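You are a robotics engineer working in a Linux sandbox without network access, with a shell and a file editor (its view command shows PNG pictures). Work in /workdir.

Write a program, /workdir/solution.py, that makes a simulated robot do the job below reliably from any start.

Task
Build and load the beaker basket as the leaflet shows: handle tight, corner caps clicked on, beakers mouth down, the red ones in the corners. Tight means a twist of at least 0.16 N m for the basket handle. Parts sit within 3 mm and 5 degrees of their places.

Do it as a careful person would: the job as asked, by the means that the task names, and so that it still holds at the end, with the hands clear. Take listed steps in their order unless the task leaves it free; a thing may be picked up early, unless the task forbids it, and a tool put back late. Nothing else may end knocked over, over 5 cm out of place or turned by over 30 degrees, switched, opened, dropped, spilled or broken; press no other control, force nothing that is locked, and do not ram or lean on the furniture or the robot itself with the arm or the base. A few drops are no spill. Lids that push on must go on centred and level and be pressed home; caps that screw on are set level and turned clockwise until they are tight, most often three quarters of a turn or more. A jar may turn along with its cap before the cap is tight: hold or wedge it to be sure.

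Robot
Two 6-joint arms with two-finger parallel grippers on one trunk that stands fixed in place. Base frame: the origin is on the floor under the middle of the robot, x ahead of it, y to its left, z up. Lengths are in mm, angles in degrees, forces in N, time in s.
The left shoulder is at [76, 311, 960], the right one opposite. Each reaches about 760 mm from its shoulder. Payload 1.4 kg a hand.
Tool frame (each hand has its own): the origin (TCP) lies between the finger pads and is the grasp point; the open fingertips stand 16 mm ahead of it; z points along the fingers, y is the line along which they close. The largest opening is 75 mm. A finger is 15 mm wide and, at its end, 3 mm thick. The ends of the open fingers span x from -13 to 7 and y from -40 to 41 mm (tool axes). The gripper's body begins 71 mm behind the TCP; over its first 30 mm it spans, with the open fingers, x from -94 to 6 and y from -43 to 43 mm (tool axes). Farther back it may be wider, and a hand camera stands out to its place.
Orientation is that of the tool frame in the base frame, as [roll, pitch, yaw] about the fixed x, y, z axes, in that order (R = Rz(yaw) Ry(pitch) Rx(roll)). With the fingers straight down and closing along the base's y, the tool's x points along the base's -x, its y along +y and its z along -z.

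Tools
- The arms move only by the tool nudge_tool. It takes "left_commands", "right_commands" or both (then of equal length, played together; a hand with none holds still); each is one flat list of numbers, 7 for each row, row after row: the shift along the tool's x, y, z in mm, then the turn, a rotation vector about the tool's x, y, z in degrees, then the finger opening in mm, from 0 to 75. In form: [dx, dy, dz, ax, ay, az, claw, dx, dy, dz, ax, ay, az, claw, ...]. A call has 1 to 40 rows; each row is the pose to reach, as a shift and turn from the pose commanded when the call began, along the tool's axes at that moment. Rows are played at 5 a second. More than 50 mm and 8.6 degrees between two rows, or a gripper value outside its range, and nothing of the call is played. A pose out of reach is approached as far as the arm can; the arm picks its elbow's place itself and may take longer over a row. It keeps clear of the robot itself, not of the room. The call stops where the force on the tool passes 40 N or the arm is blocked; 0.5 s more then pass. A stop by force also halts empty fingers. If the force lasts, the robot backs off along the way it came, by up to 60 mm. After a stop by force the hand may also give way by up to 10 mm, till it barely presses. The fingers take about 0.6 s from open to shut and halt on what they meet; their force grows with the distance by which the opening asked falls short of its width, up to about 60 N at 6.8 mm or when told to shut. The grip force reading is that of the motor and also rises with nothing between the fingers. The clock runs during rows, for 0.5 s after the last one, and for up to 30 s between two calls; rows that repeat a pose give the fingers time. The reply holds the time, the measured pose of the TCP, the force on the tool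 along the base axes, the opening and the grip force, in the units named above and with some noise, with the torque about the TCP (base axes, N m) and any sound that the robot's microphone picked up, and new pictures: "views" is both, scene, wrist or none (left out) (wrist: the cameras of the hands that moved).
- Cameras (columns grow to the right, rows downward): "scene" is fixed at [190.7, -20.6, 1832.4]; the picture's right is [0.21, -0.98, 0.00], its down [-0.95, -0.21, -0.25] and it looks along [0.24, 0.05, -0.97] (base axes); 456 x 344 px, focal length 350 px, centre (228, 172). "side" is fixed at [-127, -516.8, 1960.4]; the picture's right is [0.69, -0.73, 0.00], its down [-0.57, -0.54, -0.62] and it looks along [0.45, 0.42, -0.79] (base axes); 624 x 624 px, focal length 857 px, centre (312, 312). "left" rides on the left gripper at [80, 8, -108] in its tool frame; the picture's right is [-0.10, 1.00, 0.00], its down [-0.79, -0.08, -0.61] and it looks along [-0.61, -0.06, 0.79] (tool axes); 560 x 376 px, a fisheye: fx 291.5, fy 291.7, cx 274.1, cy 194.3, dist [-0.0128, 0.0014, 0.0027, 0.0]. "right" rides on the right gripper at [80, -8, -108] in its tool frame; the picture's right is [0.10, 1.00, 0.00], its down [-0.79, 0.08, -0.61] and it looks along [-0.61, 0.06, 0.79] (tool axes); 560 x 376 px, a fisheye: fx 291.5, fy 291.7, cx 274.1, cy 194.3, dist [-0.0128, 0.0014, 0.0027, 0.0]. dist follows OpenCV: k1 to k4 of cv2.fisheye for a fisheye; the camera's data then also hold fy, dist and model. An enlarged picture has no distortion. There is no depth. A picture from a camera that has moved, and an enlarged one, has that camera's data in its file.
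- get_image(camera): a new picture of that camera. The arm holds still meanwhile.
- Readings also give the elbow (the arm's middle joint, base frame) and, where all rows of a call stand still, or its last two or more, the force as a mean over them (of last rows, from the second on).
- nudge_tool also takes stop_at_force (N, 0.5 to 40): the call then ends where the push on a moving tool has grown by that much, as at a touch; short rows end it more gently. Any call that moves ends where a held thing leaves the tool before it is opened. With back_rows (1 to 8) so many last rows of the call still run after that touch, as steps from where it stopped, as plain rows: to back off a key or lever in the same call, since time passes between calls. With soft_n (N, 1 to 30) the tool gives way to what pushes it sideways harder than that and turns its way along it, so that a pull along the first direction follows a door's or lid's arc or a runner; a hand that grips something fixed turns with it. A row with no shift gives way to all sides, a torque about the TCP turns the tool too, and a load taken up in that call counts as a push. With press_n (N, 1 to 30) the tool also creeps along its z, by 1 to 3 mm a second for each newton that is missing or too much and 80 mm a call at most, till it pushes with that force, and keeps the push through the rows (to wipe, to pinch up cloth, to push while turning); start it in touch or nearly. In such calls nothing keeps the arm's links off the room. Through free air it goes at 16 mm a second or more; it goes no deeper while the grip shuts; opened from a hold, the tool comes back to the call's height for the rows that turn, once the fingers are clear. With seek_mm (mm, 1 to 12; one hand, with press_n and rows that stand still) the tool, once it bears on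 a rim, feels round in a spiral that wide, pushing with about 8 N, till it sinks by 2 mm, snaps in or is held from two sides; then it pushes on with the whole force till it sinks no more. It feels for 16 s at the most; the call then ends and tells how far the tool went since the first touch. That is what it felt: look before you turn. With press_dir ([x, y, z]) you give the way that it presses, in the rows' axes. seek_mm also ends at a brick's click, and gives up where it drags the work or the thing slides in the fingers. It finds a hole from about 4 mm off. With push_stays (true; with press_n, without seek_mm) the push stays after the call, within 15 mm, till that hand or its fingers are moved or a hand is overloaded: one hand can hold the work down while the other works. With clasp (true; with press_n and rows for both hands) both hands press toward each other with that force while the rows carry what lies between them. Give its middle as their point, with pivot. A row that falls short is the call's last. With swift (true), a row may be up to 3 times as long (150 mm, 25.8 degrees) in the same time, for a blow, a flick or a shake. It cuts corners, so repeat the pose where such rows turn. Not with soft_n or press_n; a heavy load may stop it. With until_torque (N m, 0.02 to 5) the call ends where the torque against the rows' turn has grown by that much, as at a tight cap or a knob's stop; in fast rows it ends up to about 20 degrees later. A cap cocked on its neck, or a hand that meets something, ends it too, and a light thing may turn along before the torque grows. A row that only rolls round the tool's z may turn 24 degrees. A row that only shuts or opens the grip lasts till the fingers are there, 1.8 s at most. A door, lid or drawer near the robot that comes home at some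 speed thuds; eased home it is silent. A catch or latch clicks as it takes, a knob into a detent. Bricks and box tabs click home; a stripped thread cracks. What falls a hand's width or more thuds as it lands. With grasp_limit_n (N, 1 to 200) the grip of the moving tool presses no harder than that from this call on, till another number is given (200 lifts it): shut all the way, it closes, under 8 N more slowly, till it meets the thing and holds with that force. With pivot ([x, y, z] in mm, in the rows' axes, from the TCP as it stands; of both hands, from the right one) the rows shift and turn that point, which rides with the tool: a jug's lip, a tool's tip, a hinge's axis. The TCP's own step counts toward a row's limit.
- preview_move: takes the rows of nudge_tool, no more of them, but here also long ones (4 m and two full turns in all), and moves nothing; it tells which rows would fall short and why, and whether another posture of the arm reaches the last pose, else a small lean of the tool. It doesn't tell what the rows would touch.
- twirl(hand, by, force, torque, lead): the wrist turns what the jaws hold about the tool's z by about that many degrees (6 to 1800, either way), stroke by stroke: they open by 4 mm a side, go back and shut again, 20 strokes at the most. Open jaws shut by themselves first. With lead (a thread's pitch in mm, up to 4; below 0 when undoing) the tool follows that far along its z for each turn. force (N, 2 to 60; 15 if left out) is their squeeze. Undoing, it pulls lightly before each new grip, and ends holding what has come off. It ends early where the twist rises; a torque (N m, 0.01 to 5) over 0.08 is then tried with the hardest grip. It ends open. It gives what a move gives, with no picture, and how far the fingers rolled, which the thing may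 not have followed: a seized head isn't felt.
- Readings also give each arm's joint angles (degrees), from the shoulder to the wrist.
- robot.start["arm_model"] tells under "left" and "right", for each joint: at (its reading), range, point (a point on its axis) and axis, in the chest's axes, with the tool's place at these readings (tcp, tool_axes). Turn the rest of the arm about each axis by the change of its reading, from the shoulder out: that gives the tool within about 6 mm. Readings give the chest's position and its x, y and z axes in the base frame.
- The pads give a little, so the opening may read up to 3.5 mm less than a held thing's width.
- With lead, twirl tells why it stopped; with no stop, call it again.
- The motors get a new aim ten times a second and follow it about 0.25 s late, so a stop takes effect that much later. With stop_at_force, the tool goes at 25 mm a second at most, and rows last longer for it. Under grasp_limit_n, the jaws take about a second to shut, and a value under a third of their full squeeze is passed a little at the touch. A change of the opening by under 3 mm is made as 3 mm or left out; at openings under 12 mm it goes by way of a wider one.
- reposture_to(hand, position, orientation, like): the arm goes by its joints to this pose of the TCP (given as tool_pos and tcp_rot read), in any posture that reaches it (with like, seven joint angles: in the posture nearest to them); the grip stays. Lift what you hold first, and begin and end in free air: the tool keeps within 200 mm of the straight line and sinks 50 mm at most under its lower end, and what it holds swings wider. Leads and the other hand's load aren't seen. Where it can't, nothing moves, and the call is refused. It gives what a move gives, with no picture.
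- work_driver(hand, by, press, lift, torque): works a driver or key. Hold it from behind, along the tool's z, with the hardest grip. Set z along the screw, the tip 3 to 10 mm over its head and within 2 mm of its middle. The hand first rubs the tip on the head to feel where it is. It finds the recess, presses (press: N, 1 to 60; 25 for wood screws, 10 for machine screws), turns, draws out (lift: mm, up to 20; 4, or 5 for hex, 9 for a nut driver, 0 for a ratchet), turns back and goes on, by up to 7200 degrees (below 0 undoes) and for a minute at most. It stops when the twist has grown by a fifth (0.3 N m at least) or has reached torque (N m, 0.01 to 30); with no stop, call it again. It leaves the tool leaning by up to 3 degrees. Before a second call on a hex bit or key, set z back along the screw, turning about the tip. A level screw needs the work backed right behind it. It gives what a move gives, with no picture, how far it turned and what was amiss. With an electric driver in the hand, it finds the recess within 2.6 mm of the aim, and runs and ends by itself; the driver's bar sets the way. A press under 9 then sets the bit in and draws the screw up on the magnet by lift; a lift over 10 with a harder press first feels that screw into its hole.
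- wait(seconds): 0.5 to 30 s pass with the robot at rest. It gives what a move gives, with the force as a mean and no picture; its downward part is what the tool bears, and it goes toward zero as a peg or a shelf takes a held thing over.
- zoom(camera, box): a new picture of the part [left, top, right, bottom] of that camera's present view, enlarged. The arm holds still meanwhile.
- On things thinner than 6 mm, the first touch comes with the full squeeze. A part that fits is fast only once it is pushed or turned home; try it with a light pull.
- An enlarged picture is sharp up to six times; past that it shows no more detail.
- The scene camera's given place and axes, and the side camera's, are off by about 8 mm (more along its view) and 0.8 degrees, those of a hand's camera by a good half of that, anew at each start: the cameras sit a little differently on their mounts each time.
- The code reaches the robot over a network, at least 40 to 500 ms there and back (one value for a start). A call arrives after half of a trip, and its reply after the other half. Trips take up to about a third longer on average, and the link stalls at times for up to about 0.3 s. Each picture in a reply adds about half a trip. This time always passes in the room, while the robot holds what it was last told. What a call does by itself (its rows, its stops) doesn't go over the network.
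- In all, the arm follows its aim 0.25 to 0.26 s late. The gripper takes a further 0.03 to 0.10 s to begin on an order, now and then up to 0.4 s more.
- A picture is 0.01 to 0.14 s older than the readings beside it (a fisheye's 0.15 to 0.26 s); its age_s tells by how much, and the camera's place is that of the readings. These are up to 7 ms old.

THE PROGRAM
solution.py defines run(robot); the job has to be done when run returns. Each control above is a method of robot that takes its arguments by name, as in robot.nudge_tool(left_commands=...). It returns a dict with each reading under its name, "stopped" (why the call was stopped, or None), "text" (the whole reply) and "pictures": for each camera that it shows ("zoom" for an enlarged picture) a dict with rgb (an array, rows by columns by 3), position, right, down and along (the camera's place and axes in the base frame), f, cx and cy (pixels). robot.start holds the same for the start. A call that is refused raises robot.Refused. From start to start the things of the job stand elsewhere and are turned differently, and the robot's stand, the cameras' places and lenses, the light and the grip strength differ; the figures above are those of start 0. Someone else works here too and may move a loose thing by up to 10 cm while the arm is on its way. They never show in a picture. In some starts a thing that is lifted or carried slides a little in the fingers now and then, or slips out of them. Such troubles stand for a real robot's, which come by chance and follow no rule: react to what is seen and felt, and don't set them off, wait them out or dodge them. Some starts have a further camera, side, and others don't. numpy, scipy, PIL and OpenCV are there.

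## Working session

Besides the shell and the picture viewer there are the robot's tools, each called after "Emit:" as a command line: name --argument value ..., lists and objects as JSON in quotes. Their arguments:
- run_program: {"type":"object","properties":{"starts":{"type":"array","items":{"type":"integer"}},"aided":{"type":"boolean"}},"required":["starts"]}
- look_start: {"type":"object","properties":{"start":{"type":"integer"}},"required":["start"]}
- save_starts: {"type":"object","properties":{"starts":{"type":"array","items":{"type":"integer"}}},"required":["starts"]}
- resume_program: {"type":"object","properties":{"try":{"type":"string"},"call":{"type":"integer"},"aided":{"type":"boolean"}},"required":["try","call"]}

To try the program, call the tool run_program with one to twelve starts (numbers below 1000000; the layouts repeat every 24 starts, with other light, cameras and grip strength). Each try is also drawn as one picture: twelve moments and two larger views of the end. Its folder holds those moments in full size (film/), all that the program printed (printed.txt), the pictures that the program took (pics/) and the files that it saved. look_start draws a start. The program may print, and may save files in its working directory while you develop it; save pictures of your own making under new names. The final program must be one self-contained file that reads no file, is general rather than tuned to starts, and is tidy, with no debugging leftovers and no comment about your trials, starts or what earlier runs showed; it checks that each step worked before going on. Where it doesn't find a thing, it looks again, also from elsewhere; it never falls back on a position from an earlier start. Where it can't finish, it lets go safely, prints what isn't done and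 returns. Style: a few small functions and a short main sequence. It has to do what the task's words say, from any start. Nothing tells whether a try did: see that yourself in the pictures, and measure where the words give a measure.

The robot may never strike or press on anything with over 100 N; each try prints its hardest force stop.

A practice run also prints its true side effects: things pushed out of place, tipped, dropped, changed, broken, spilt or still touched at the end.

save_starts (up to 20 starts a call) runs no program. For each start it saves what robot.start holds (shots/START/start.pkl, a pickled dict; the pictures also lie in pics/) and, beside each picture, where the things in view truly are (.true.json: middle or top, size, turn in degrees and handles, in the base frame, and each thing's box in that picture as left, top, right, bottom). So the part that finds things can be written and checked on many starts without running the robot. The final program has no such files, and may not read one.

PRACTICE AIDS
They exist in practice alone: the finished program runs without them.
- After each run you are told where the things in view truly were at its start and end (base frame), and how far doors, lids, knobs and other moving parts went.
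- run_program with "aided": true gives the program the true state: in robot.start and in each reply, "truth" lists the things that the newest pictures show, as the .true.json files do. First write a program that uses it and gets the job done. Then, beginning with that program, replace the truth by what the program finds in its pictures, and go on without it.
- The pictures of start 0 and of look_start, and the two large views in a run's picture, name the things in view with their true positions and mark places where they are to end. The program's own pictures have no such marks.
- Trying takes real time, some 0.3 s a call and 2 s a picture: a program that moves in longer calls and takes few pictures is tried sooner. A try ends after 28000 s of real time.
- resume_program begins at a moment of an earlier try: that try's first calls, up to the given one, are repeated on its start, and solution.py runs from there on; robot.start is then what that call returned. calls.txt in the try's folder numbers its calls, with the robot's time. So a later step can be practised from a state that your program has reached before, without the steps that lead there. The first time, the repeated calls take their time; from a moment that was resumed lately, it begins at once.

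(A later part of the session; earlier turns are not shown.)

```bash
cd /workdir
grep -v "learn\|KEY\|File\|\^\^\|line" runs/018_start3/out.txt | cut -c1-200 | sed 's/\.0,/,/g; s/  */ /g; s/est.*true/true/' | awk '!/ yaw (55|35|15|-5|-25|45|5) /' | head -78
```

```text
 412.3 refit black [0, 1, 2] 0.64 186 at [-0.66 0.05 65.5 ] moved [ 0.11 -0.25 -0.63 -1.15 0.29 0.01]
 416.2 align 1 calls [ -1.03 -0.35 -40.41] -> [-0.16 0.19 0.63 -0.15 0.08 0.24]
 418.0 grip (0, 45) 30.6 44.2
 418.0 CHECKPOINT 245 None
 419.8 yaw 75 75.2 T [ 0.16 -0.11 0.07] Fz 0.4 true [445, -60, 808.0] 175.0 [444, -91, 774.0] 0.0 press 0 
 422.4 yaw 65 65.3 T [-0.02 0.02 0.04] Fz -1.9 true [444, -60, 808.0] 165.0 [444, -91, 774.0] 0.0 press 0 
 433.4 yaw 25 25.3 T [ 0.02 -0.04 0.06] Fz 0.4 true [445, -59, 808.0] 126.0 [444, -91, 774.0] 0.0 press 0 
 443.9 yaw -15 -15.0 T [ 0.13 -0.07 0.01] Fz -0.3 true [443, -60, 808.0] 86.0 [440, -91, 774.0] -6.0 press 5 
 449.2 yaw -35 -34.9 T [0.12 0.01 0.05] Fz 4.2 true [443, -59, 808.0] 67.0 [439, -90, 774.0] -6.0 press 5 
 452.5 grip (55,) 55.4 0.1
 460.7 BASKET [ 1.8 1.43 -2.26]
 460.7 refit black [3, 4, 5] 0.52 144 at [-0.11 0.76 66.5 ] moved [-1.8 -0.49 0.97 0.01 -0.94 0. ]
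 464.0 align 1 calls [-0.15 1.28 -0.36] -> [ 0.47 0.44 0.01 0.11 -0.33 -0.04]
 465.9 grip (0, 45) 30.4 43.7
 465.9 CHECKPOINT 289 None
 467.8 yaw 75 75.2 T [-0.07 0.44 0.04] Fz 5.0 true [443, -59, 808.0] 57.0 [439, -90, 774.0] -6.0 press 5 
 470.4 yaw 65 65.1 T [ 0.25 -0.2 0.07] Fz 4.5 true [443, -59, 808.0] 47.0 [439, -90, 774.0] -6.0 press 5 
 481.0 yaw 25 25.1 T [0.04 0.12 0.03] Fz -0.4 true [443, -59, 808.0] 8.0 [439, -90, 774.0] -6.0 press 5 
 491.5 yaw -15 -14.8 T [ 0.4 -0.29 0.07] Fz 3.7 true [443, -59, 808.0] -32.0 [439, -90, 774.0] -6.0 press 5 
 496.8 yaw -35 -34.9 T [0.05 0.23 0.05] Fz 5.3 true [443, -59, 808.0] -52.0 [439, -90, 774.0] -6.0 press 5 
 500.3 grip (55,) 55.2 0.0
 508.5 BASKET [ 0.98 1.5 -3.92]
 508.5 refit black [6, 7, 8] 0.67 155 at [-2.04 1.52 65.94] moved [-1.1 0.63 -0.54 -0.21 0.84 0. ]
 511.8 align 1 calls [-3.45 -0.83 -2.26] -> [ 0.35 -0.31 -1.73 0.05 -0.45 -0.18]
 513.6 grip (0, 45) 30.4 43.1
 513.6 CHECKPOINT 333 None
 515.4 yaw 75 75.1 T [-0.04 0.64 0.05] Fz 6.3 true [443, -59, 808.0] -62.0 [439, -90, 774.0] -6.0 press 5 
 518.1 yaw 65 65.6 T [0.34 0.02 0.06] Fz 4.8 true [443, -59, 808.0] -72.0 [439, -90, 774.0] -6.0 press 5 
 528.6 yaw 25 25.6 T [ 0.55 -0.07 0.05] Fz 4.7 true [443, -59, 807.0] -111.0 [439, -90, 774.0] -6.0 press 5 
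 539.3 yaw -15 -14.4 T [0.12 0.26 0.04] Fz 5.3 true [443, -59, 807.0] -152.0 [439, -90, 774.0] -6.0 press 5 
 544.7 yaw -35 -34.7 T [0.32 0.19 0.06] Fz 4.6 true [443, -59, 807.0] -172.0 [439, -90, 774.0] -6.0 press 5 
 548.0 grip (55,) 55.2 0.2
 556.2 BASKET [-2.11 1.04 -6.4 ]
 556.2 refit black [9, 10, 11] 0.66 144 at [-2.35 1.11 64.34] moved [ 2.76 -0.08 -1.61 -0.04 0.28 0. ]
 559.5 align 1 calls [-1.07 1.42 -2.06] -> [-0.22 -0.27 -1.79 -0.43 -0.41 -0.13]
 561.5 grip (0, 45) 30.4 43.2
 561.5 CHECKPOINT 377 None
 563.2 yaw 75 75.3 T [0.02 0.91 0.07] Fz 6.9 true [443, -59, 807.0] 178.0 [439, -90, 774.0] -6.0 press 5 
 566.1 yaw 65 64.8 T [ 0.33 -0.17 0.01] Fz 5.6 true [443, -59, 807.0] 168.0 [439, -90, 774.0] -6.0 press 5 
 576.7 yaw 25 25.1 T [ 0.17 -0.16 0.02] Fz 4.0 true [443, -59, 807.0] 129.0 [439, -90, 774.0] -6.0 press 5 
 587.2 yaw -15 -15.2 T [ 0.34 -0.29 0.06] Fz 4.5 true [443, -59, 807.0] 88.0 [439, -90, 774.0] -6.0 press 5 
 592.7 yaw -35 -34.9 T [ 0.28 -0.24 0.06] Fz 4.3 true [443, -59, 807.0] 68.0 [439, -90, 774.0] -6.0 press 5 
 595.9 grip (55,) 55.2 0.1
 604.1 refit black [12, 13, 14] 0.72 145 at [-2.11 1.41 63.8 ] moved [ 0.25 0.31 -0.54 0.63 -0.41 -0. ]
 607.4 align 1 calls [-2.51 -1.59 -1.53] -> [ 0.3 0.65 -1.47 0.12 -0.43 -0.03]
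 609.4 grip (0, 45) 30.4 43.1
 609.4 CHECKPOINT 421 None
 611.2 yaw 75 75.2 T [-0.05 0.27 0.01] Fz 3.6 true [442, -59, 807.0] 59.0 [439, -90, 774.0] -6.0 press 5 
 613.9 yaw 65 65.6 T [ 0.36 -0.06 0.08] Fz 5.3 true [443, -58, 807.0] 49.0 [439, -90, 774.0] -6.0 press 5 
 624.5 yaw 25 25.2 T [0.08 0.07 0.08] Fz 10.0 true [442, -59, 807.0] 9.0 [439, -90, 774.0] -6.0 press 5 
 635.0 yaw -15 -14.9 T [ 0.27 -0.24 0.08] Fz 4.3 true [443, -58, 806.0] -32.0 [439, -90, 774.0] -6.0 press 5 
 640.2 yaw -35 -34.8 T [ 0.14 -0.22 0.09] Fz 3.4 true [443, -58, 806.0] -52.0 [439, -90, 774.0] -6.0 press 5 
 643.5 grip (55,) 55.2 0.1
 651.7 refit black [15, 16, 17] 0.70 143 at [-2.25 1.59 63.13] moved [-0.14 0.18 -0.67 -0.53 -0.08 0.01]
 655.1 align 1 calls [-2.2 0.73 -0.73] -> [-0.14 1.07 -0.55 -0.21 -0.61 -0.15]
 656.9 grip (0, 45) 30.4 43.9
 656.9 CHECKPOINT 465 None
 658.6 yaw 75 75.5 T [0.15 0.59 0.07] Fz 4.8 true [443, -58, 806.0] -62.0 [439, -90, 774.0] -6.0 press 5 
 661.3 yaw 65 65.2 T [ 0.14 -0.18 0.07] Fz 3.3 true [443, -58, 806.0] -72.0 [439, -90, 774.0] -6.0 press 5 
 671.6 yaw 25 25.1 T [ 0.22 -0.18 0.05] Fz 5.0 true [443, -58, 806.0] -112.0 [439, -90, 774.0] -6.0 press 5 
 682.2 yaw -15 -14.4 T [0.26 0.22 0.04] Fz 4.6 true [443, -58, 806.0] -152.0 [439, -90, 774.0] -6.0 press 5 
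 687.4 yaw -35 -34.6 T [0.42 0.09 0.07] Fz 1.6 true [443, -58, 806.0] -173.0 [439, -90, 774.0] -6.0 press 5 
 690.7 grip (55,) 55.2 0.1
 698.9 refit black [18, 19, 20] 0.71 142 at [-2.23 2.07 62.36] moved [ 0.01 0.47 -0.77 -0.06 0.01 0. ]
 702.1 align 1 calls [-2.36 0.6 -1.83] -> [-0.69 0.06 -1.64 -0.52 -0.67 -0.16]
 704.3 grip (0, 45) 30.4 43.8
 704.3 CHECKPOINT 509 None
 706.1 yaw 75 75.4 T [-0.03 0.49 0.02] Fz 4.2 true [443, -58, 806.0] 177.0 [439, -89, 774.0] -6.0 press 5 
 709.0 yaw 65 64.8 T [-0.02 0.38 0.05] Fz 10.9 true [443, -58, 806.0] 167.0 [439, -89, 774.0] -6.0 press 5 
 719.6 yaw 25 25.5 T [0.36 0.27 0. ] Fz 4.7 true [443, -58, 806.0] 128.0 [439, -89, 774.0] -6.0 press 5 
 730.1 yaw -15 -14.7 T [ 0.67 -0.11 0.07] Fz 5.8 true [442, -57, 806.0] 88.0 [438, -89, 774.0] -7.0 press 5 
 735.4 yaw -35 -34.7 T [0.21 0.2 0.06] Fz 5.4 true [442, -57, 806.0] 68.0 [438, -89, 774.0] -7.0 press 5 
 738.6 grip (55,) 55.2 0.0
 746.9 BASKET [-3.04 2.63 -6.82]
 746.9 refit black [21, 22, 23] 0.71 141 at [-3.08 2.94 62.48] moved [ 0.09 -0.72 0.12 -0.08 0.2 -0.01]
 750.2 align 1 calls [-1.87 0.92 -1.46] -> [-0.02 0.58 -1.44 -0.01 -0.52 -0.13]
 752.0 grip (0, 45) 30.4 43.8
 752.0 CHECKPOINT 553 None
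```

```bash
cd /workdir; ls; ls src dev tmp; wc -l src/*.py
```

```text
__pycache__
dev
pics
runs
shots
solution.py
src
start0
tmp
dev:
base.py
dbg.py
e1.py
e2.py
e3.py
e4.py
e5.py
ed.py
explib.py
head.py
kin.py
lib.py
mk.sh
tile.py
vis0.py
x1.py
x2.py
x3.py
x4.py
x5.py

src:
a_head.py
b_geometry.py
c_shapes.py
d_views.py
e_parts.py
f_arm.py
g_plan.py
h_cell.py
i_skills.py
j_main.py

tmp:
S.pkl
S2.pkl
a.png
b.png
f1.py
f2.py
f3.py
f4.py
g.pkl
j.py
j2.py
j3.py
k.py
k1.py
left1.png
m0.png
m1.png
mont.py
o.py
ortho.py
p.py
right0.png
s1.py
scene0.png
side0.png
t1.py
t2.py
t3.py
t4.py
t5.py
t6.py
v.py
v0.png
v1.png
v2.png
v3.png
v4.png
v5.png
   17 src/a_head.py
  109 src/b_geometry.py
   94 src/c_shapes.py
  220 src/d_views.py
  132 src/e_parts.py
  274 src/f_arm.py
   91 src/g_plan.py
  205 src/h_cell.py
  223 src/i_skills.py
   29 src/j_main.py
 1394 total
```

```bash
cd /workdir; cat src/a_*.py src/b_*.py src/c_*.py src/d_*.py
```

```text
"""Builds and loads the beaker basket: dividers, handle, corner caps, beakers.

All places are in the basket's frame (origin on the table under its middle). Each arm measures
its own errors on pictures of the basket; the parts are found as outlines in the pictures.
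"""
import cv2
import numpy as np
from scipy.spatial import cKDTree
from scipy.spatial.transform import Rotation

cv2.setNumThreads(1)


class Trouble(Exception):
    """A step did not work out."""


# ---------------------------------------------------------------- geometry

X, Y, Z = np.eye(3)
DOWN = np.diag([-1., 1, -1])


def turn(axis, angle):
    """Rotation matrices about a coordinate axis (0, 1, 2), for any shape of angles in degrees."""
    a = np.radians(np.asarray(angle, float))
    R = np.zeros(a.shape + (3, 3))
    i, j = (axis + 1) % 3, (axis + 2) % 3
    R[..., axis, axis] = 1
    R[..., i, i] = R[..., j, j] = np.cos(a)
    R[..., j, i] = np.sin(a)
    R[..., i, j] = -np.sin(a)
    return R


def rot(v):
    return cv2.Rodrigues(np.radians(np.asarray(v, float)))[0]


def rotvec(R):
    return np.degrees(Rotation.from_matrix(R).as_rotvec())


def pose(R=np.eye(3), p=(0, 0, 0)):
    R, p = np.asarray(R, float), np.asarray(p, float)
    T = np.zeros(np.broadcast_shapes(R.shape[:-2], p.shape[:-1]) + (4, 4))
    T[..., :3, :3], T[..., :3, 3], T[..., 3, 3] = R, p, 1
    return T


def inv(T):
    return np.linalg.inv(T)


def apply(T, P):
    return np.asarray(P, float) @ np.swapaxes(T[..., :3, :3], -1, -2) + (T[..., None, :3, 3] if T.ndim > 2 else T[:3, 3])


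def shifted(T, d):
    return pose(p=d) @ T


def nudged(T, x, centre):
    """T turned by x[3:] about centre and shifted by x[:3]."""
    R = rot(x[3:6])
    return pose(R, centre - R @ centre + x[:3]) @ T


def offset(A, B, centre):
    """The nudge about centre that takes pose B to pose A."""
    D = A @ inv(B)
    return np.r_[apply(D, centre) - centre, rotvec(D[:3, :3])]


def unit(v):
    return v / (np.linalg.norm(v, axis=-1, keepdims=True) + 1e-9)


def norm(v):
    return np.linalg.norm(v, axis=-1)


def aim(yaw, tilt, lean=0):
    """Fingers down, then turned by yaw, tilted away from the camera's side and leant sideways."""
    return turn(2, yaw) @ DOWN @ turn(1, -np.asarray(tilt, float)) @ turn(0, lean)


# ---------------------------------------------------------------- the arm's links

SHOULDER, UPPER, FORE, WRIST, HAND = 20., 264., np.array([245., 0, 60]), 74., np.array([44., 0, 166.3])
JOINTS = [0, 1, 3, 4, 5, 6]


def links(q, sign):
    """Tool pose, joint points and joint axes from the shoulder's foot; sign is 1 for the right arm."""
    q = np.asarray(q, float)
    R0 = turn(2, sign * q[..., 0])
    R3 = R0 @ turn(1, q[..., 1:4].sum(-1) - 180)
    R4 = R3 @ turn(0, sign * (90 - q[..., 4]))
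    R = R4 @ turn(2, -sign * q[..., 5]) @ DOWN
    p1 = R0 @ (SHOULDER * X)
    p2 = p1 + R0 @ turn(1, q[..., 1]) @ (UPPER * Z)
    p3 = p2 + R0 @ turn(1, q[..., 1] + q[..., 2] - 90) @ FORE
    p4 = p3 - R3 @ (WRIST * Z)
    axes = [sign * R0[..., 2]] + [R0[..., 1]] * 3 + [-sign * R3[..., 0], -sign * R4[..., 2]]
    return pose(R, p4 + R @ HAND), np.stack([0 * p1, p1, p2, p3, p4, p4], -2), np.stack(axes, -2)


def solve_links(T, sign):
    """Joint angles for tool poses, elbow up; an elbow angle of 0 marks a pose out of reach."""
    w = T[..., :3, 3] - T[..., :3, :3] @ HAND
    yaw = np.degrees(np.arctan2(w[..., 1], w[..., 0]))
    M = turn(2, -yaw) @ T[..., :3, :3] @ DOWN
    pitch = np.arctan2(M[..., 0, 2], M[..., 2, 2])
    r = np.hypot(w[..., 0], w[..., 1]) - SHOULDER + WRIST * np.sin(pitch)
    h = w[..., 2] + WRIST * np.cos(pitch)
    fore = norm(FORE)
    c = (r * r + h * h - UPPER ** 2 - fore ** 2) / (2 * UPPER * fore)
    bend = np.arccos(np.clip(c, -1, 1))
    q1 = np.degrees(np.arctan2(r, h) - np.arctan2(fore * np.sin(bend), UPPER + fore * np.cos(bend)))
    q2 = np.degrees(bend + np.arctan2(FORE[2], FORE[0]))
    return np.stack([sign * yaw, q1, np.where(c < 1, q2, 0), np.degrees(pitch) + 180 - q1 - q2,
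                     90 + sign * np.degrees(np.arcsin(np.clip(M[..., 1, 2], -1, 1))),
                     -sign * np.degrees(np.arctan2(M[..., 1, 0], M[..., 1, 1]))], -1)


# ---------------------------------------------------------------- shapes

def box(z0, z1, half_x, half_y, x=0, y=0):
    return x, y, z0, z1, half_x, half_y, 0, 0


def cone(z0, z1, r0, r1, x=0, y=0):
    return x, y, z0, z1, 0, 0, r0, r1


FLOOR, RIM, WALL, PITCH, SLOT, CELL, POST, PEG, BOSS, STUD = 6, 50, 91, 12.714, 31, 62, 100, 60, 10, 24
CORNERS = [(1, -1), (1, 1), (-1, -1), (-1, 1)]
SIDES = [(1, 0), (0, -1), (0, 1), (-1, 0)]
DIVIDER, BEAKER = [box(0, 52, 90, 2)], [cone(0, 72, 24.5, 18)]
SHAPES = {
    'yellow': DIVIDER, 'teal': DIVIDER, 'red': BEAKER, 'blue': BEAKER,
    'green': [cone(0, 16, 10, 10), cone(16, 19, 10, 7.5)],
    'black': [cone(0, 15, 12.8, 12.8), cone(15, 22, 12.8, 7.6), cone(22, 78.5, 7.6, 7.6), cone(78.5, 87, 7.6, 15.5),
              cone(87, 101.5, 15.5, 15.5), cone(101.5, 105, 15.5, 13.2)],
    'basket': [box(0, RIM, 2, WALL + 4, x=s * (WALL + 2)) for s in (-1, 1)]
    + [box(0, RIM, WALL + 4, 2, y=s * (WALL + 2)) for s in (-1, 1)]
    + [cone(0, top, r, r, a * POST, b * POST) for a, b in CORNERS for top, r in ((RIM, 9.3), (PEG, 4.9))]
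    + [cone(0, BOSS, 14, 14), cone(0, STUD, 4, 4), box(0, FLOOR, WALL, WALL)],
}


def ring(count):
    angle = np.arange(count) * 2 * np.pi / count
    return np.c_[np.cos(angle), np.sin(angle), np.zeros(count)]


def vertices(piece):
    x, y, z0, z1, half_x, half_y, r0, r1 = piece
    if r0:
        return np.vstack([ring(40) * r0 + (x, y, z0), ring(40) * r1 + (x, y, z1)])
    return np.array([(x + a * half_x, y + b * half_y, z) for a, b in CORNERS for z in (z0, z1)], float)


class Thing:
    """A union of boxes and cones at a pose."""

    def __init__(self, kind, T=np.eye(4), pieces=None):
        self.kind, self.pose = kind, T
        self.pieces = np.array(SHAPES[kind] if pieces is None else pieces, float)
        self.hulls = [vertices(piece) for piece in self.pieces]
        self.height = self.pieces[:, 3].max()
        self.radius = norm(np.vstack(self.hulls) - Z * self.height / 2).max()
        self.round = bool(self.pieces[0, 6])

    @property
    def centre(self):
        return apply(self.pose, Z * self.height / 2)

    def points(self):
        return apply(self.pose, np.vstack(self.hulls))

    def skin(self):
        """Points spread over the surface, in the thing's own frame."""
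        if self.round:
            ends = [(hull[:40:5], hull[40::5]) for hull in self.hulls]
            return np.vstack([a + (b - a) * t for a, b in ends for t in np.linspace(.1, .9, int(np.ptp([a, b], 0)[0, 2] / 18) + 2)])
        return np.array([(x, 0, z) for x in np.linspace(-88, 88, 13) for z in (2, 18, 34, 50)])

    def distance(self, P):
        """Signed distance of points from the surface."""
        Q = apply(inv(self.pose), P)[..., None, :]
        x, y, z0, z1, half_x, half_y, r0, r1 = self.pieces.T
        a, b = np.abs(Q[..., 0] - x) - half_x, np.abs(Q[..., 1] - y) - half_y
        side = np.hypot(np.maximum(a, 0), np.maximum(b, 0)) + np.minimum(np.maximum(a, b), 0)
        side -= r0 + (r1 - r0) * np.clip((Q[..., 2] - z0) / (z1 - z0), 0, 1)
        end = np.maximum(z0 - Q[..., 2], Q[..., 2] - z1)
        return (np.hypot(np.maximum(side, 0), np.maximum(end, 0)) + np.minimum(np.maximum(side, end), 0)).min(-1)

    def may_hide(self, other, eye):
        ray = other.centre - eye
        along = np.clip((self.centre - eye) @ ray / (ray @ ray), 0, 1)
        return norm(eye + along * ray - self.centre) < self.radius + other.radius

    def hides(self, P, eye):
        """Which points the pieces' boxes hide from the eye."""
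        x, y, z0, z1, half_x, half_y, r0, r1 = self.pieces.T
        r = .4 * (r0 + r1) - .3
        low, high = np.c_[x - half_x - r, y - half_y - r, z0], np.c_[x + half_x + r, y + half_y + r, z1 - .3]
        back = inv(self.pose)
        Q = apply(back, P)[:, None]
        ray = apply(back, eye) - Q + 1e-7
        a, b = (low - Q) / ray, (high - Q) / ray
        return (np.minimum(np.maximum(a, b).min(2), 1) > np.maximum(np.minimum(a, b).max(2), 0)).any(1)


LEAFLET = Thing('leaflet', pose(turn(1, 25), (174, -10, 0)), [box(0, 260, 10, 200, 10)])
RACK = Thing('rack', pose(p=(65, -206, 0)), [box(0, 24, 70, 66)])


# ---------------------------------------------------------------- pictures and edges

HUES = {'red': (.9, -.02), 'yellow': (.16, -1), 'green': (-.62, -.38), 'teal': (-.52, .04), 'blue': (-.48, .54)}
NEUTRAL = (.05, -.08)


def blur(image, sigma):
    return cv2.GaussianBlur(image, (0, 0), sigma)


def sample(image, uv):
    flat = np.ascontiguousarray(uv, 'f4').reshape(-1, 2)
    rows = np.resize(flat, (len(flat) // 1024 + 1, 1024, 2))
    values = cv2.remap(image, rows, None, cv2.INTER_LINEAR, borderMode=cv2.BORDER_REPLICATE)
    return values.ravel()[:len(flat)].reshape(uv.shape[:-1])


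class View:
    """An enlarged picture with its camera's pose; screens are parts of the robot that are in the way."""

    def __init__(self, picture):
        u, _, vt = np.linalg.svd(np.array([picture['right'], picture['down'], picture['along']]).T)
        self.told = self.pose = pose(u @ vt, picture['position'])
        self.f, self.middle = picture['f'], np.array([picture['cx'], picture['cy']]) - .5
        self.rgb, self.size = picture['rgb'], np.array(picture['rgb'].shape[1::-1])
        self.grey = np.log(blur(self.rgb.astype('f4'), .8) + 12).mean(2)
        self.screens, self.blur, self.masks = [], .8, {}

    @property
    def eye(self):
        return self.pose[:3, 3]

    @property
    def detail(self):
        """About how many pixels a millimetre on the table takes."""
        return self.f / max(1.2 * self.eye[2], 140)

    def scale(self, P):
        return self.f / np.maximum((P - self.eye) @ self.pose[:3, 2], 1)

    def px(self, P):
        return (P - self.eye) @ self.pose[:3, :2] * self.scale(P)[..., None] + self.middle

    def frames(self, P):
        uv = self.px(P)
        return ((uv > 3) & (uv < self.size - 4)).all(-1) & (self.scale(P) < self.f / 30)

    def shows(self, P, things=()):
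        seen = self.frames(P)
        for thing in [*self.screens, *things]:
            seen[seen] = ~thing.hides(P[seen], self.eye)
        return seen

    def cover(self, things, margin=0):
        """The pixels that these things take up."""
        image = np.zeros(self.grey.shape, 'u1')
        for thing in things:
            for hull in thing.hulls:
                uv = np.clip(self.px(apply(thing.pose, hull)), -9999, 9999)
                cv2.fillConvexPoly(image, cv2.convexHull(uv.round().astype('i4')), 1)
        return cv2.dilate(image, np.ones((2 * margin + 1,) * 2)) > 0

    def mask(self, kind):
        """How much each pixel looks like a part of this colour, from 0 to 1."""
        if kind not in self.masks and kind == 'black':
            span = int(80 * self.detail)
            self.masks[kind] = np.clip(.1 + cv2.blur(self.grey, (span, span)) - self.grey, 0, 1)
        elif kind not in self.masks:
            log = np.log(blur(self.rgb.astype('f4'), .8) + 12)
            tint = log[..., ::2] - log[..., 1:2]
            some = tint[::5, ::5]
            u, v = (tint - np.median(np.vstack([some[norm(some - NEUTRAL) < .35], NEUTRAL]), 0)).transpose(2, 0, 1)
            a, b = np.array(HUES[kind]) / np.dot(HUES[kind], HUES[kind])
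            along, across = a * u + b * v, np.abs(a * v - b * u)
            self.masks[kind] = np.clip(1.35 * along - 3 * np.maximum(across - .15, 0) - .15, 0, 1).astype('f4')
        return self.masks[kind]


def find_edges(view, image, P, normal, signed, reach, contrast):
    """Looks along picture normals for the nearest rise: (points, ways across, distances in mm, weights)."""
    scale = view.scale(P)
    step, t = np.maximum(reach * scale / 8, 1)[:, None], np.arange(-10., 11)
    uv = view.px(P)[:, None] + (step * t)[..., None] * normal[:, None]
    beside = normal[:, None, ::-1] * (1, -1)
    profile = sample(image, np.array([uv - beside, uv, uv + beside])).mean(0)
    rise = (profile[:, 2:] - profile[:, :-2]) / 2
    rise = np.where(np.reshape(signed, (-1, 1)), rise, np.abs(rise))
    a, b, c, t = rise[:, :-2], rise[:, 1:-1], rise[:, 2:], t[2:-2]
    near = (step * t / np.maximum(reach * scale, 2)[:, None]) ** 2
    weight = np.clip(b / contrast, 0, 1) * ((b >= a) & (b > c) & (near < 1.1))
    at = np.arange(len(P)), (weight * np.exp(-near)).argmax(1)
    found = t[at[1]] + np.clip(.5 * (a - c)[at] / np.minimum((a - 2 * b + c)[at], -1e-9), -.5, .5)
    way = normal @ view.pose[:3, :2].T
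    ray = P - view.eye
    way -= np.outer((way * ray).sum(1) * scale / view.f, view.pose[:3, 2])
    return np.c_[P, way, found * step[:, 0] / scale, weight[at], np.maximum(.25, .6 / scale)]


def fit(T, centre, edges_at, reaches, spread):
    """Moves pose T onto the edges that edges_at(T, reach) finds, held back by the spread of its first guess.

    Gives the pose, its information matrix, and how well each edge point agrees.
    """
    first, prior = T, np.diag(1 / np.square(np.asarray(spread, float))) if np.ndim(spread) == 1 else spread
    for reach in reaches:
        found = edges_at(T, reach)
        P, way, miss, weight, noise = found[:, :3], found[:, 3:6], *found[:, 6:9].T
        J = np.c_[way, np.radians(np.cross(P - centre, way))]
        moved, x = offset(T, first, centre), np.zeros(6)
        for share in (.6, .35, .2, .15):
            W = weight / (1 + ((miss - J @ x) / np.maximum(share * reach, 1.5 * noise)) ** 2) ** 2 / (4 * noise) ** 2
            known = J.T @ (J * W[:, None])
            x = np.linalg.solve(known + prior, J.T @ (W * miss) - prior @ moved)
        T = nudged(T, x, centre)
    return T, known, np.minimum(2 * weight, 1) * np.exp(-((miss - J @ x) / (2.5 * noise)) ** 2)


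# ---------------------------------------------------------------- the basket in a picture

def basket_edges():
    """Rows of point, way along the edge, way to its brighter side, and whether that side is sure."""
    def rows(P, along, bright, sure):
        return np.c_[P, np.broadcast_to(along, P.shape), np.broadcast_to(bright, P.shape), np.full(len(P), sure)]

    def line(x, z, bright, sure):
        return rows(np.linspace((x, -82, z), (x, 82, z), 30), Y, bright, sure)

    def circle(centre, r, count):
        return rows(centre + r * ring(count), np.cross(Z, ring(count)), -ring(count), 0)

    holes = np.array([(i, j, 0) for i in np.arange(-6.5, 7) for j in np.arange(-6.5, 7) if np.hypot(i, j) > 1.7])
    quarter = np.vstack([rows(holes * PITCH + (3.4, 0, FLOOR), Y, X, 1), line(WALL, RIM, X, 0), line(WALL + 4, RIM, -X, 0),
                         line(WALL, FLOOR, -X, 1), line(WALL + 4, 2, X, 1), circle((POST, POST, RIM), 9.3, 20),
                         circle((POST, POST, PEG), 3.7, 10), circle((0, 0, BOSS), 14, 5)])
    return np.vstack([np.c_[(quarter[:, :9].reshape(-1, 3) @ turn(2, a).T).reshape(-1, 9), quarter[:, 9]]
                      for a in (0, 90, 180, 270)])


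BASKET_EDGES = basket_edges()


def basket_finder(view, basket, things):
    """A function that looks for the basket's edges in the view, for the basket at a pose near its known one."""
    P, along, bright = [apply(basket.pose, BASKET_EDGES[:, :3] + way) for way in (0, BASKET_EDGES[:, 3:6], BASKET_EDGES[:, 6:9])]
    signed = (BASKET_EDGES[:, 9] > 0) | (((P - view.eye) * (bright - P)).sum(1) > 0)
    normal = unit(view.px(along) - view.px(P))[:, ::-1] * (1, -1)
    normal *= np.sign(((view.px(bright) - view.px(P)) * normal).sum(1))[:, None]
    seen = view.shows(P, [basket, *things])

    def edges_at(T, reach):
        return find_edges(view, view.grey, apply(T, BASKET_EDGES[seen, :3]), normal[seen], signed[seen], reach, .08)
    return edges_at


def match_basket(view, reaches, spread, basket=Thing('basket'), things=()):
    """Corrects the view's pose by the basket's edges; gives the information gained and the edges' agreement."""
    T, known, agree = fit(basket.pose, np.zeros(3), basket_finder(view, basket, things), reaches, spread)
    view.pose = basket.pose @ inv(T) @ view.pose
    return known, agree if len(agree) >= 30 else np.zeros(1)


def hole_lattice(view, half):
    """The floor's holes: their places on the floor plane as the view has it, and their rows and columns."""
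    grid = np.stack([*np.mgrid[-half:half, -half:half], np.full((2 * half, 2 * half), FLOOR)], -1)
    flat = sample(view.grey, view.px(grid))
    dark = blur(flat, 5) - blur(flat, 2.2)
    spots = grid[(dark == cv2.dilate(dark, np.ones((7, 7)))) & (dark > .03)].astype(float)
    spots = spots[view.shows(spots)][:, :2]
    if len(spots) < 30:
        return spots[:0], spots[:0]
    arms = spots[cKDTree(spots).query(spots, 5)[1][:, 1:]] - spots[:, None]
    order = np.argsort((np.degrees(np.arctan2(arms[..., 1], arms[..., 0])) + 45) % 360, 1)
    a, b, c, d = np.take_along_axis(arms, order[..., None], 1).transpose(1, 0, 2)
    even = (norm(a + c) < 2.5) & (norm(b + d) < 2.5) & (np.abs(np.log(norm(np.array([a, b])) / PITCH)) < .35).all(0)
    seeds = np.flatnonzero(even & (np.abs((unit(a) * unit(b)).sum(1)) < .35))
    crowd = (norm(spots[seeds, None] - spots[seeds]) < 40).sum(1)
    best = spots[:0], spots[:0]
    for i in seeds[np.argsort(-crowd)[:24:3]]:
        H = inv(np.r_[np.c_[(a - c)[i] / 2, (b - d)[i] / 2, spots[i]], [Z]])
        for radius in (1, 2, 3, 4, 6, 9, 13):
            cells = cv2.perspectiveTransform(spots[None], H)[0]
            on = (np.abs(cells - cells.round()).max(1) < .2) & (np.abs(cells.round()).max(1) <= radius)
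            H = cv2.findHomography(spots[on], cells[on].round())[0] if on.sum() > 6 else None
            if H is None:
                break
        on[on] = (norm(cells[on, None] - cells[on]) < 1.6).sum(1) > 3
        if H is not None and on.sum() > len(best[0]):
            best = spots[on], cells[on].round()
    return best


def find_basket(view, tilt, half=160):
    """Sets the pose of a view of the empty basket from a rough guess; gives what match_basket gives, or None."""
    spots, cells = hole_lattice(view, half)
    if len(spots) < 25:
        return None
    rays = unit(np.c_[spots, np.full(len(spots), FLOOR)] - view.eye)
    across = np.vstack([unit(np.cross(rays, Y)), unit(np.cross(rays, np.cross(rays, Y)))])
    holes = np.tile(np.c_[cells * PITCH, np.full(len(cells), FLOOR - 1)], (2, 1))

    def holes_at(T, reach):
        P = apply(T, holes)
        return np.c_[P, across, ((view.eye - P) * across).sum(1), np.ones(len(P)), np.full(len(P), .25)]

    guess = pose(p=np.r_[(spots - cells * PITCH).mean(0), 0])
    spread = [50, 50, 50, tilt, tilt, 20]
    lattice = inv(fit(guess, np.r_[spots.mean(0), 0], holes_at, (60, 20, 8, 5), spread)[0]) @ view.pose
    counts = [{k: (np.abs(column - k) < 7).mean() for k in np.arange(-6.5, 7)} for column in cells.T]
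    rows, columns = [[k for k in count if count[k] > max(count.values()) - .15] for count in counts]
    trials = []
    for i in rows:
        for j in columns:
            view.pose = shifted(lattice, (-i * PITCH, -j * PITCH, 0))
            agree = match_basket(view, (3, 2), spread)[1]
            trials.append(((agree - .35).sum(), view.pose))
    view.pose = max(trials, key=lambda trial: trial[0])[1]
    known, agree = match_basket(view, (3, 2, 1.5, 1), spread)
    return (known, agree) if agree.mean() > .5 and len(agree) > 200 else None
```

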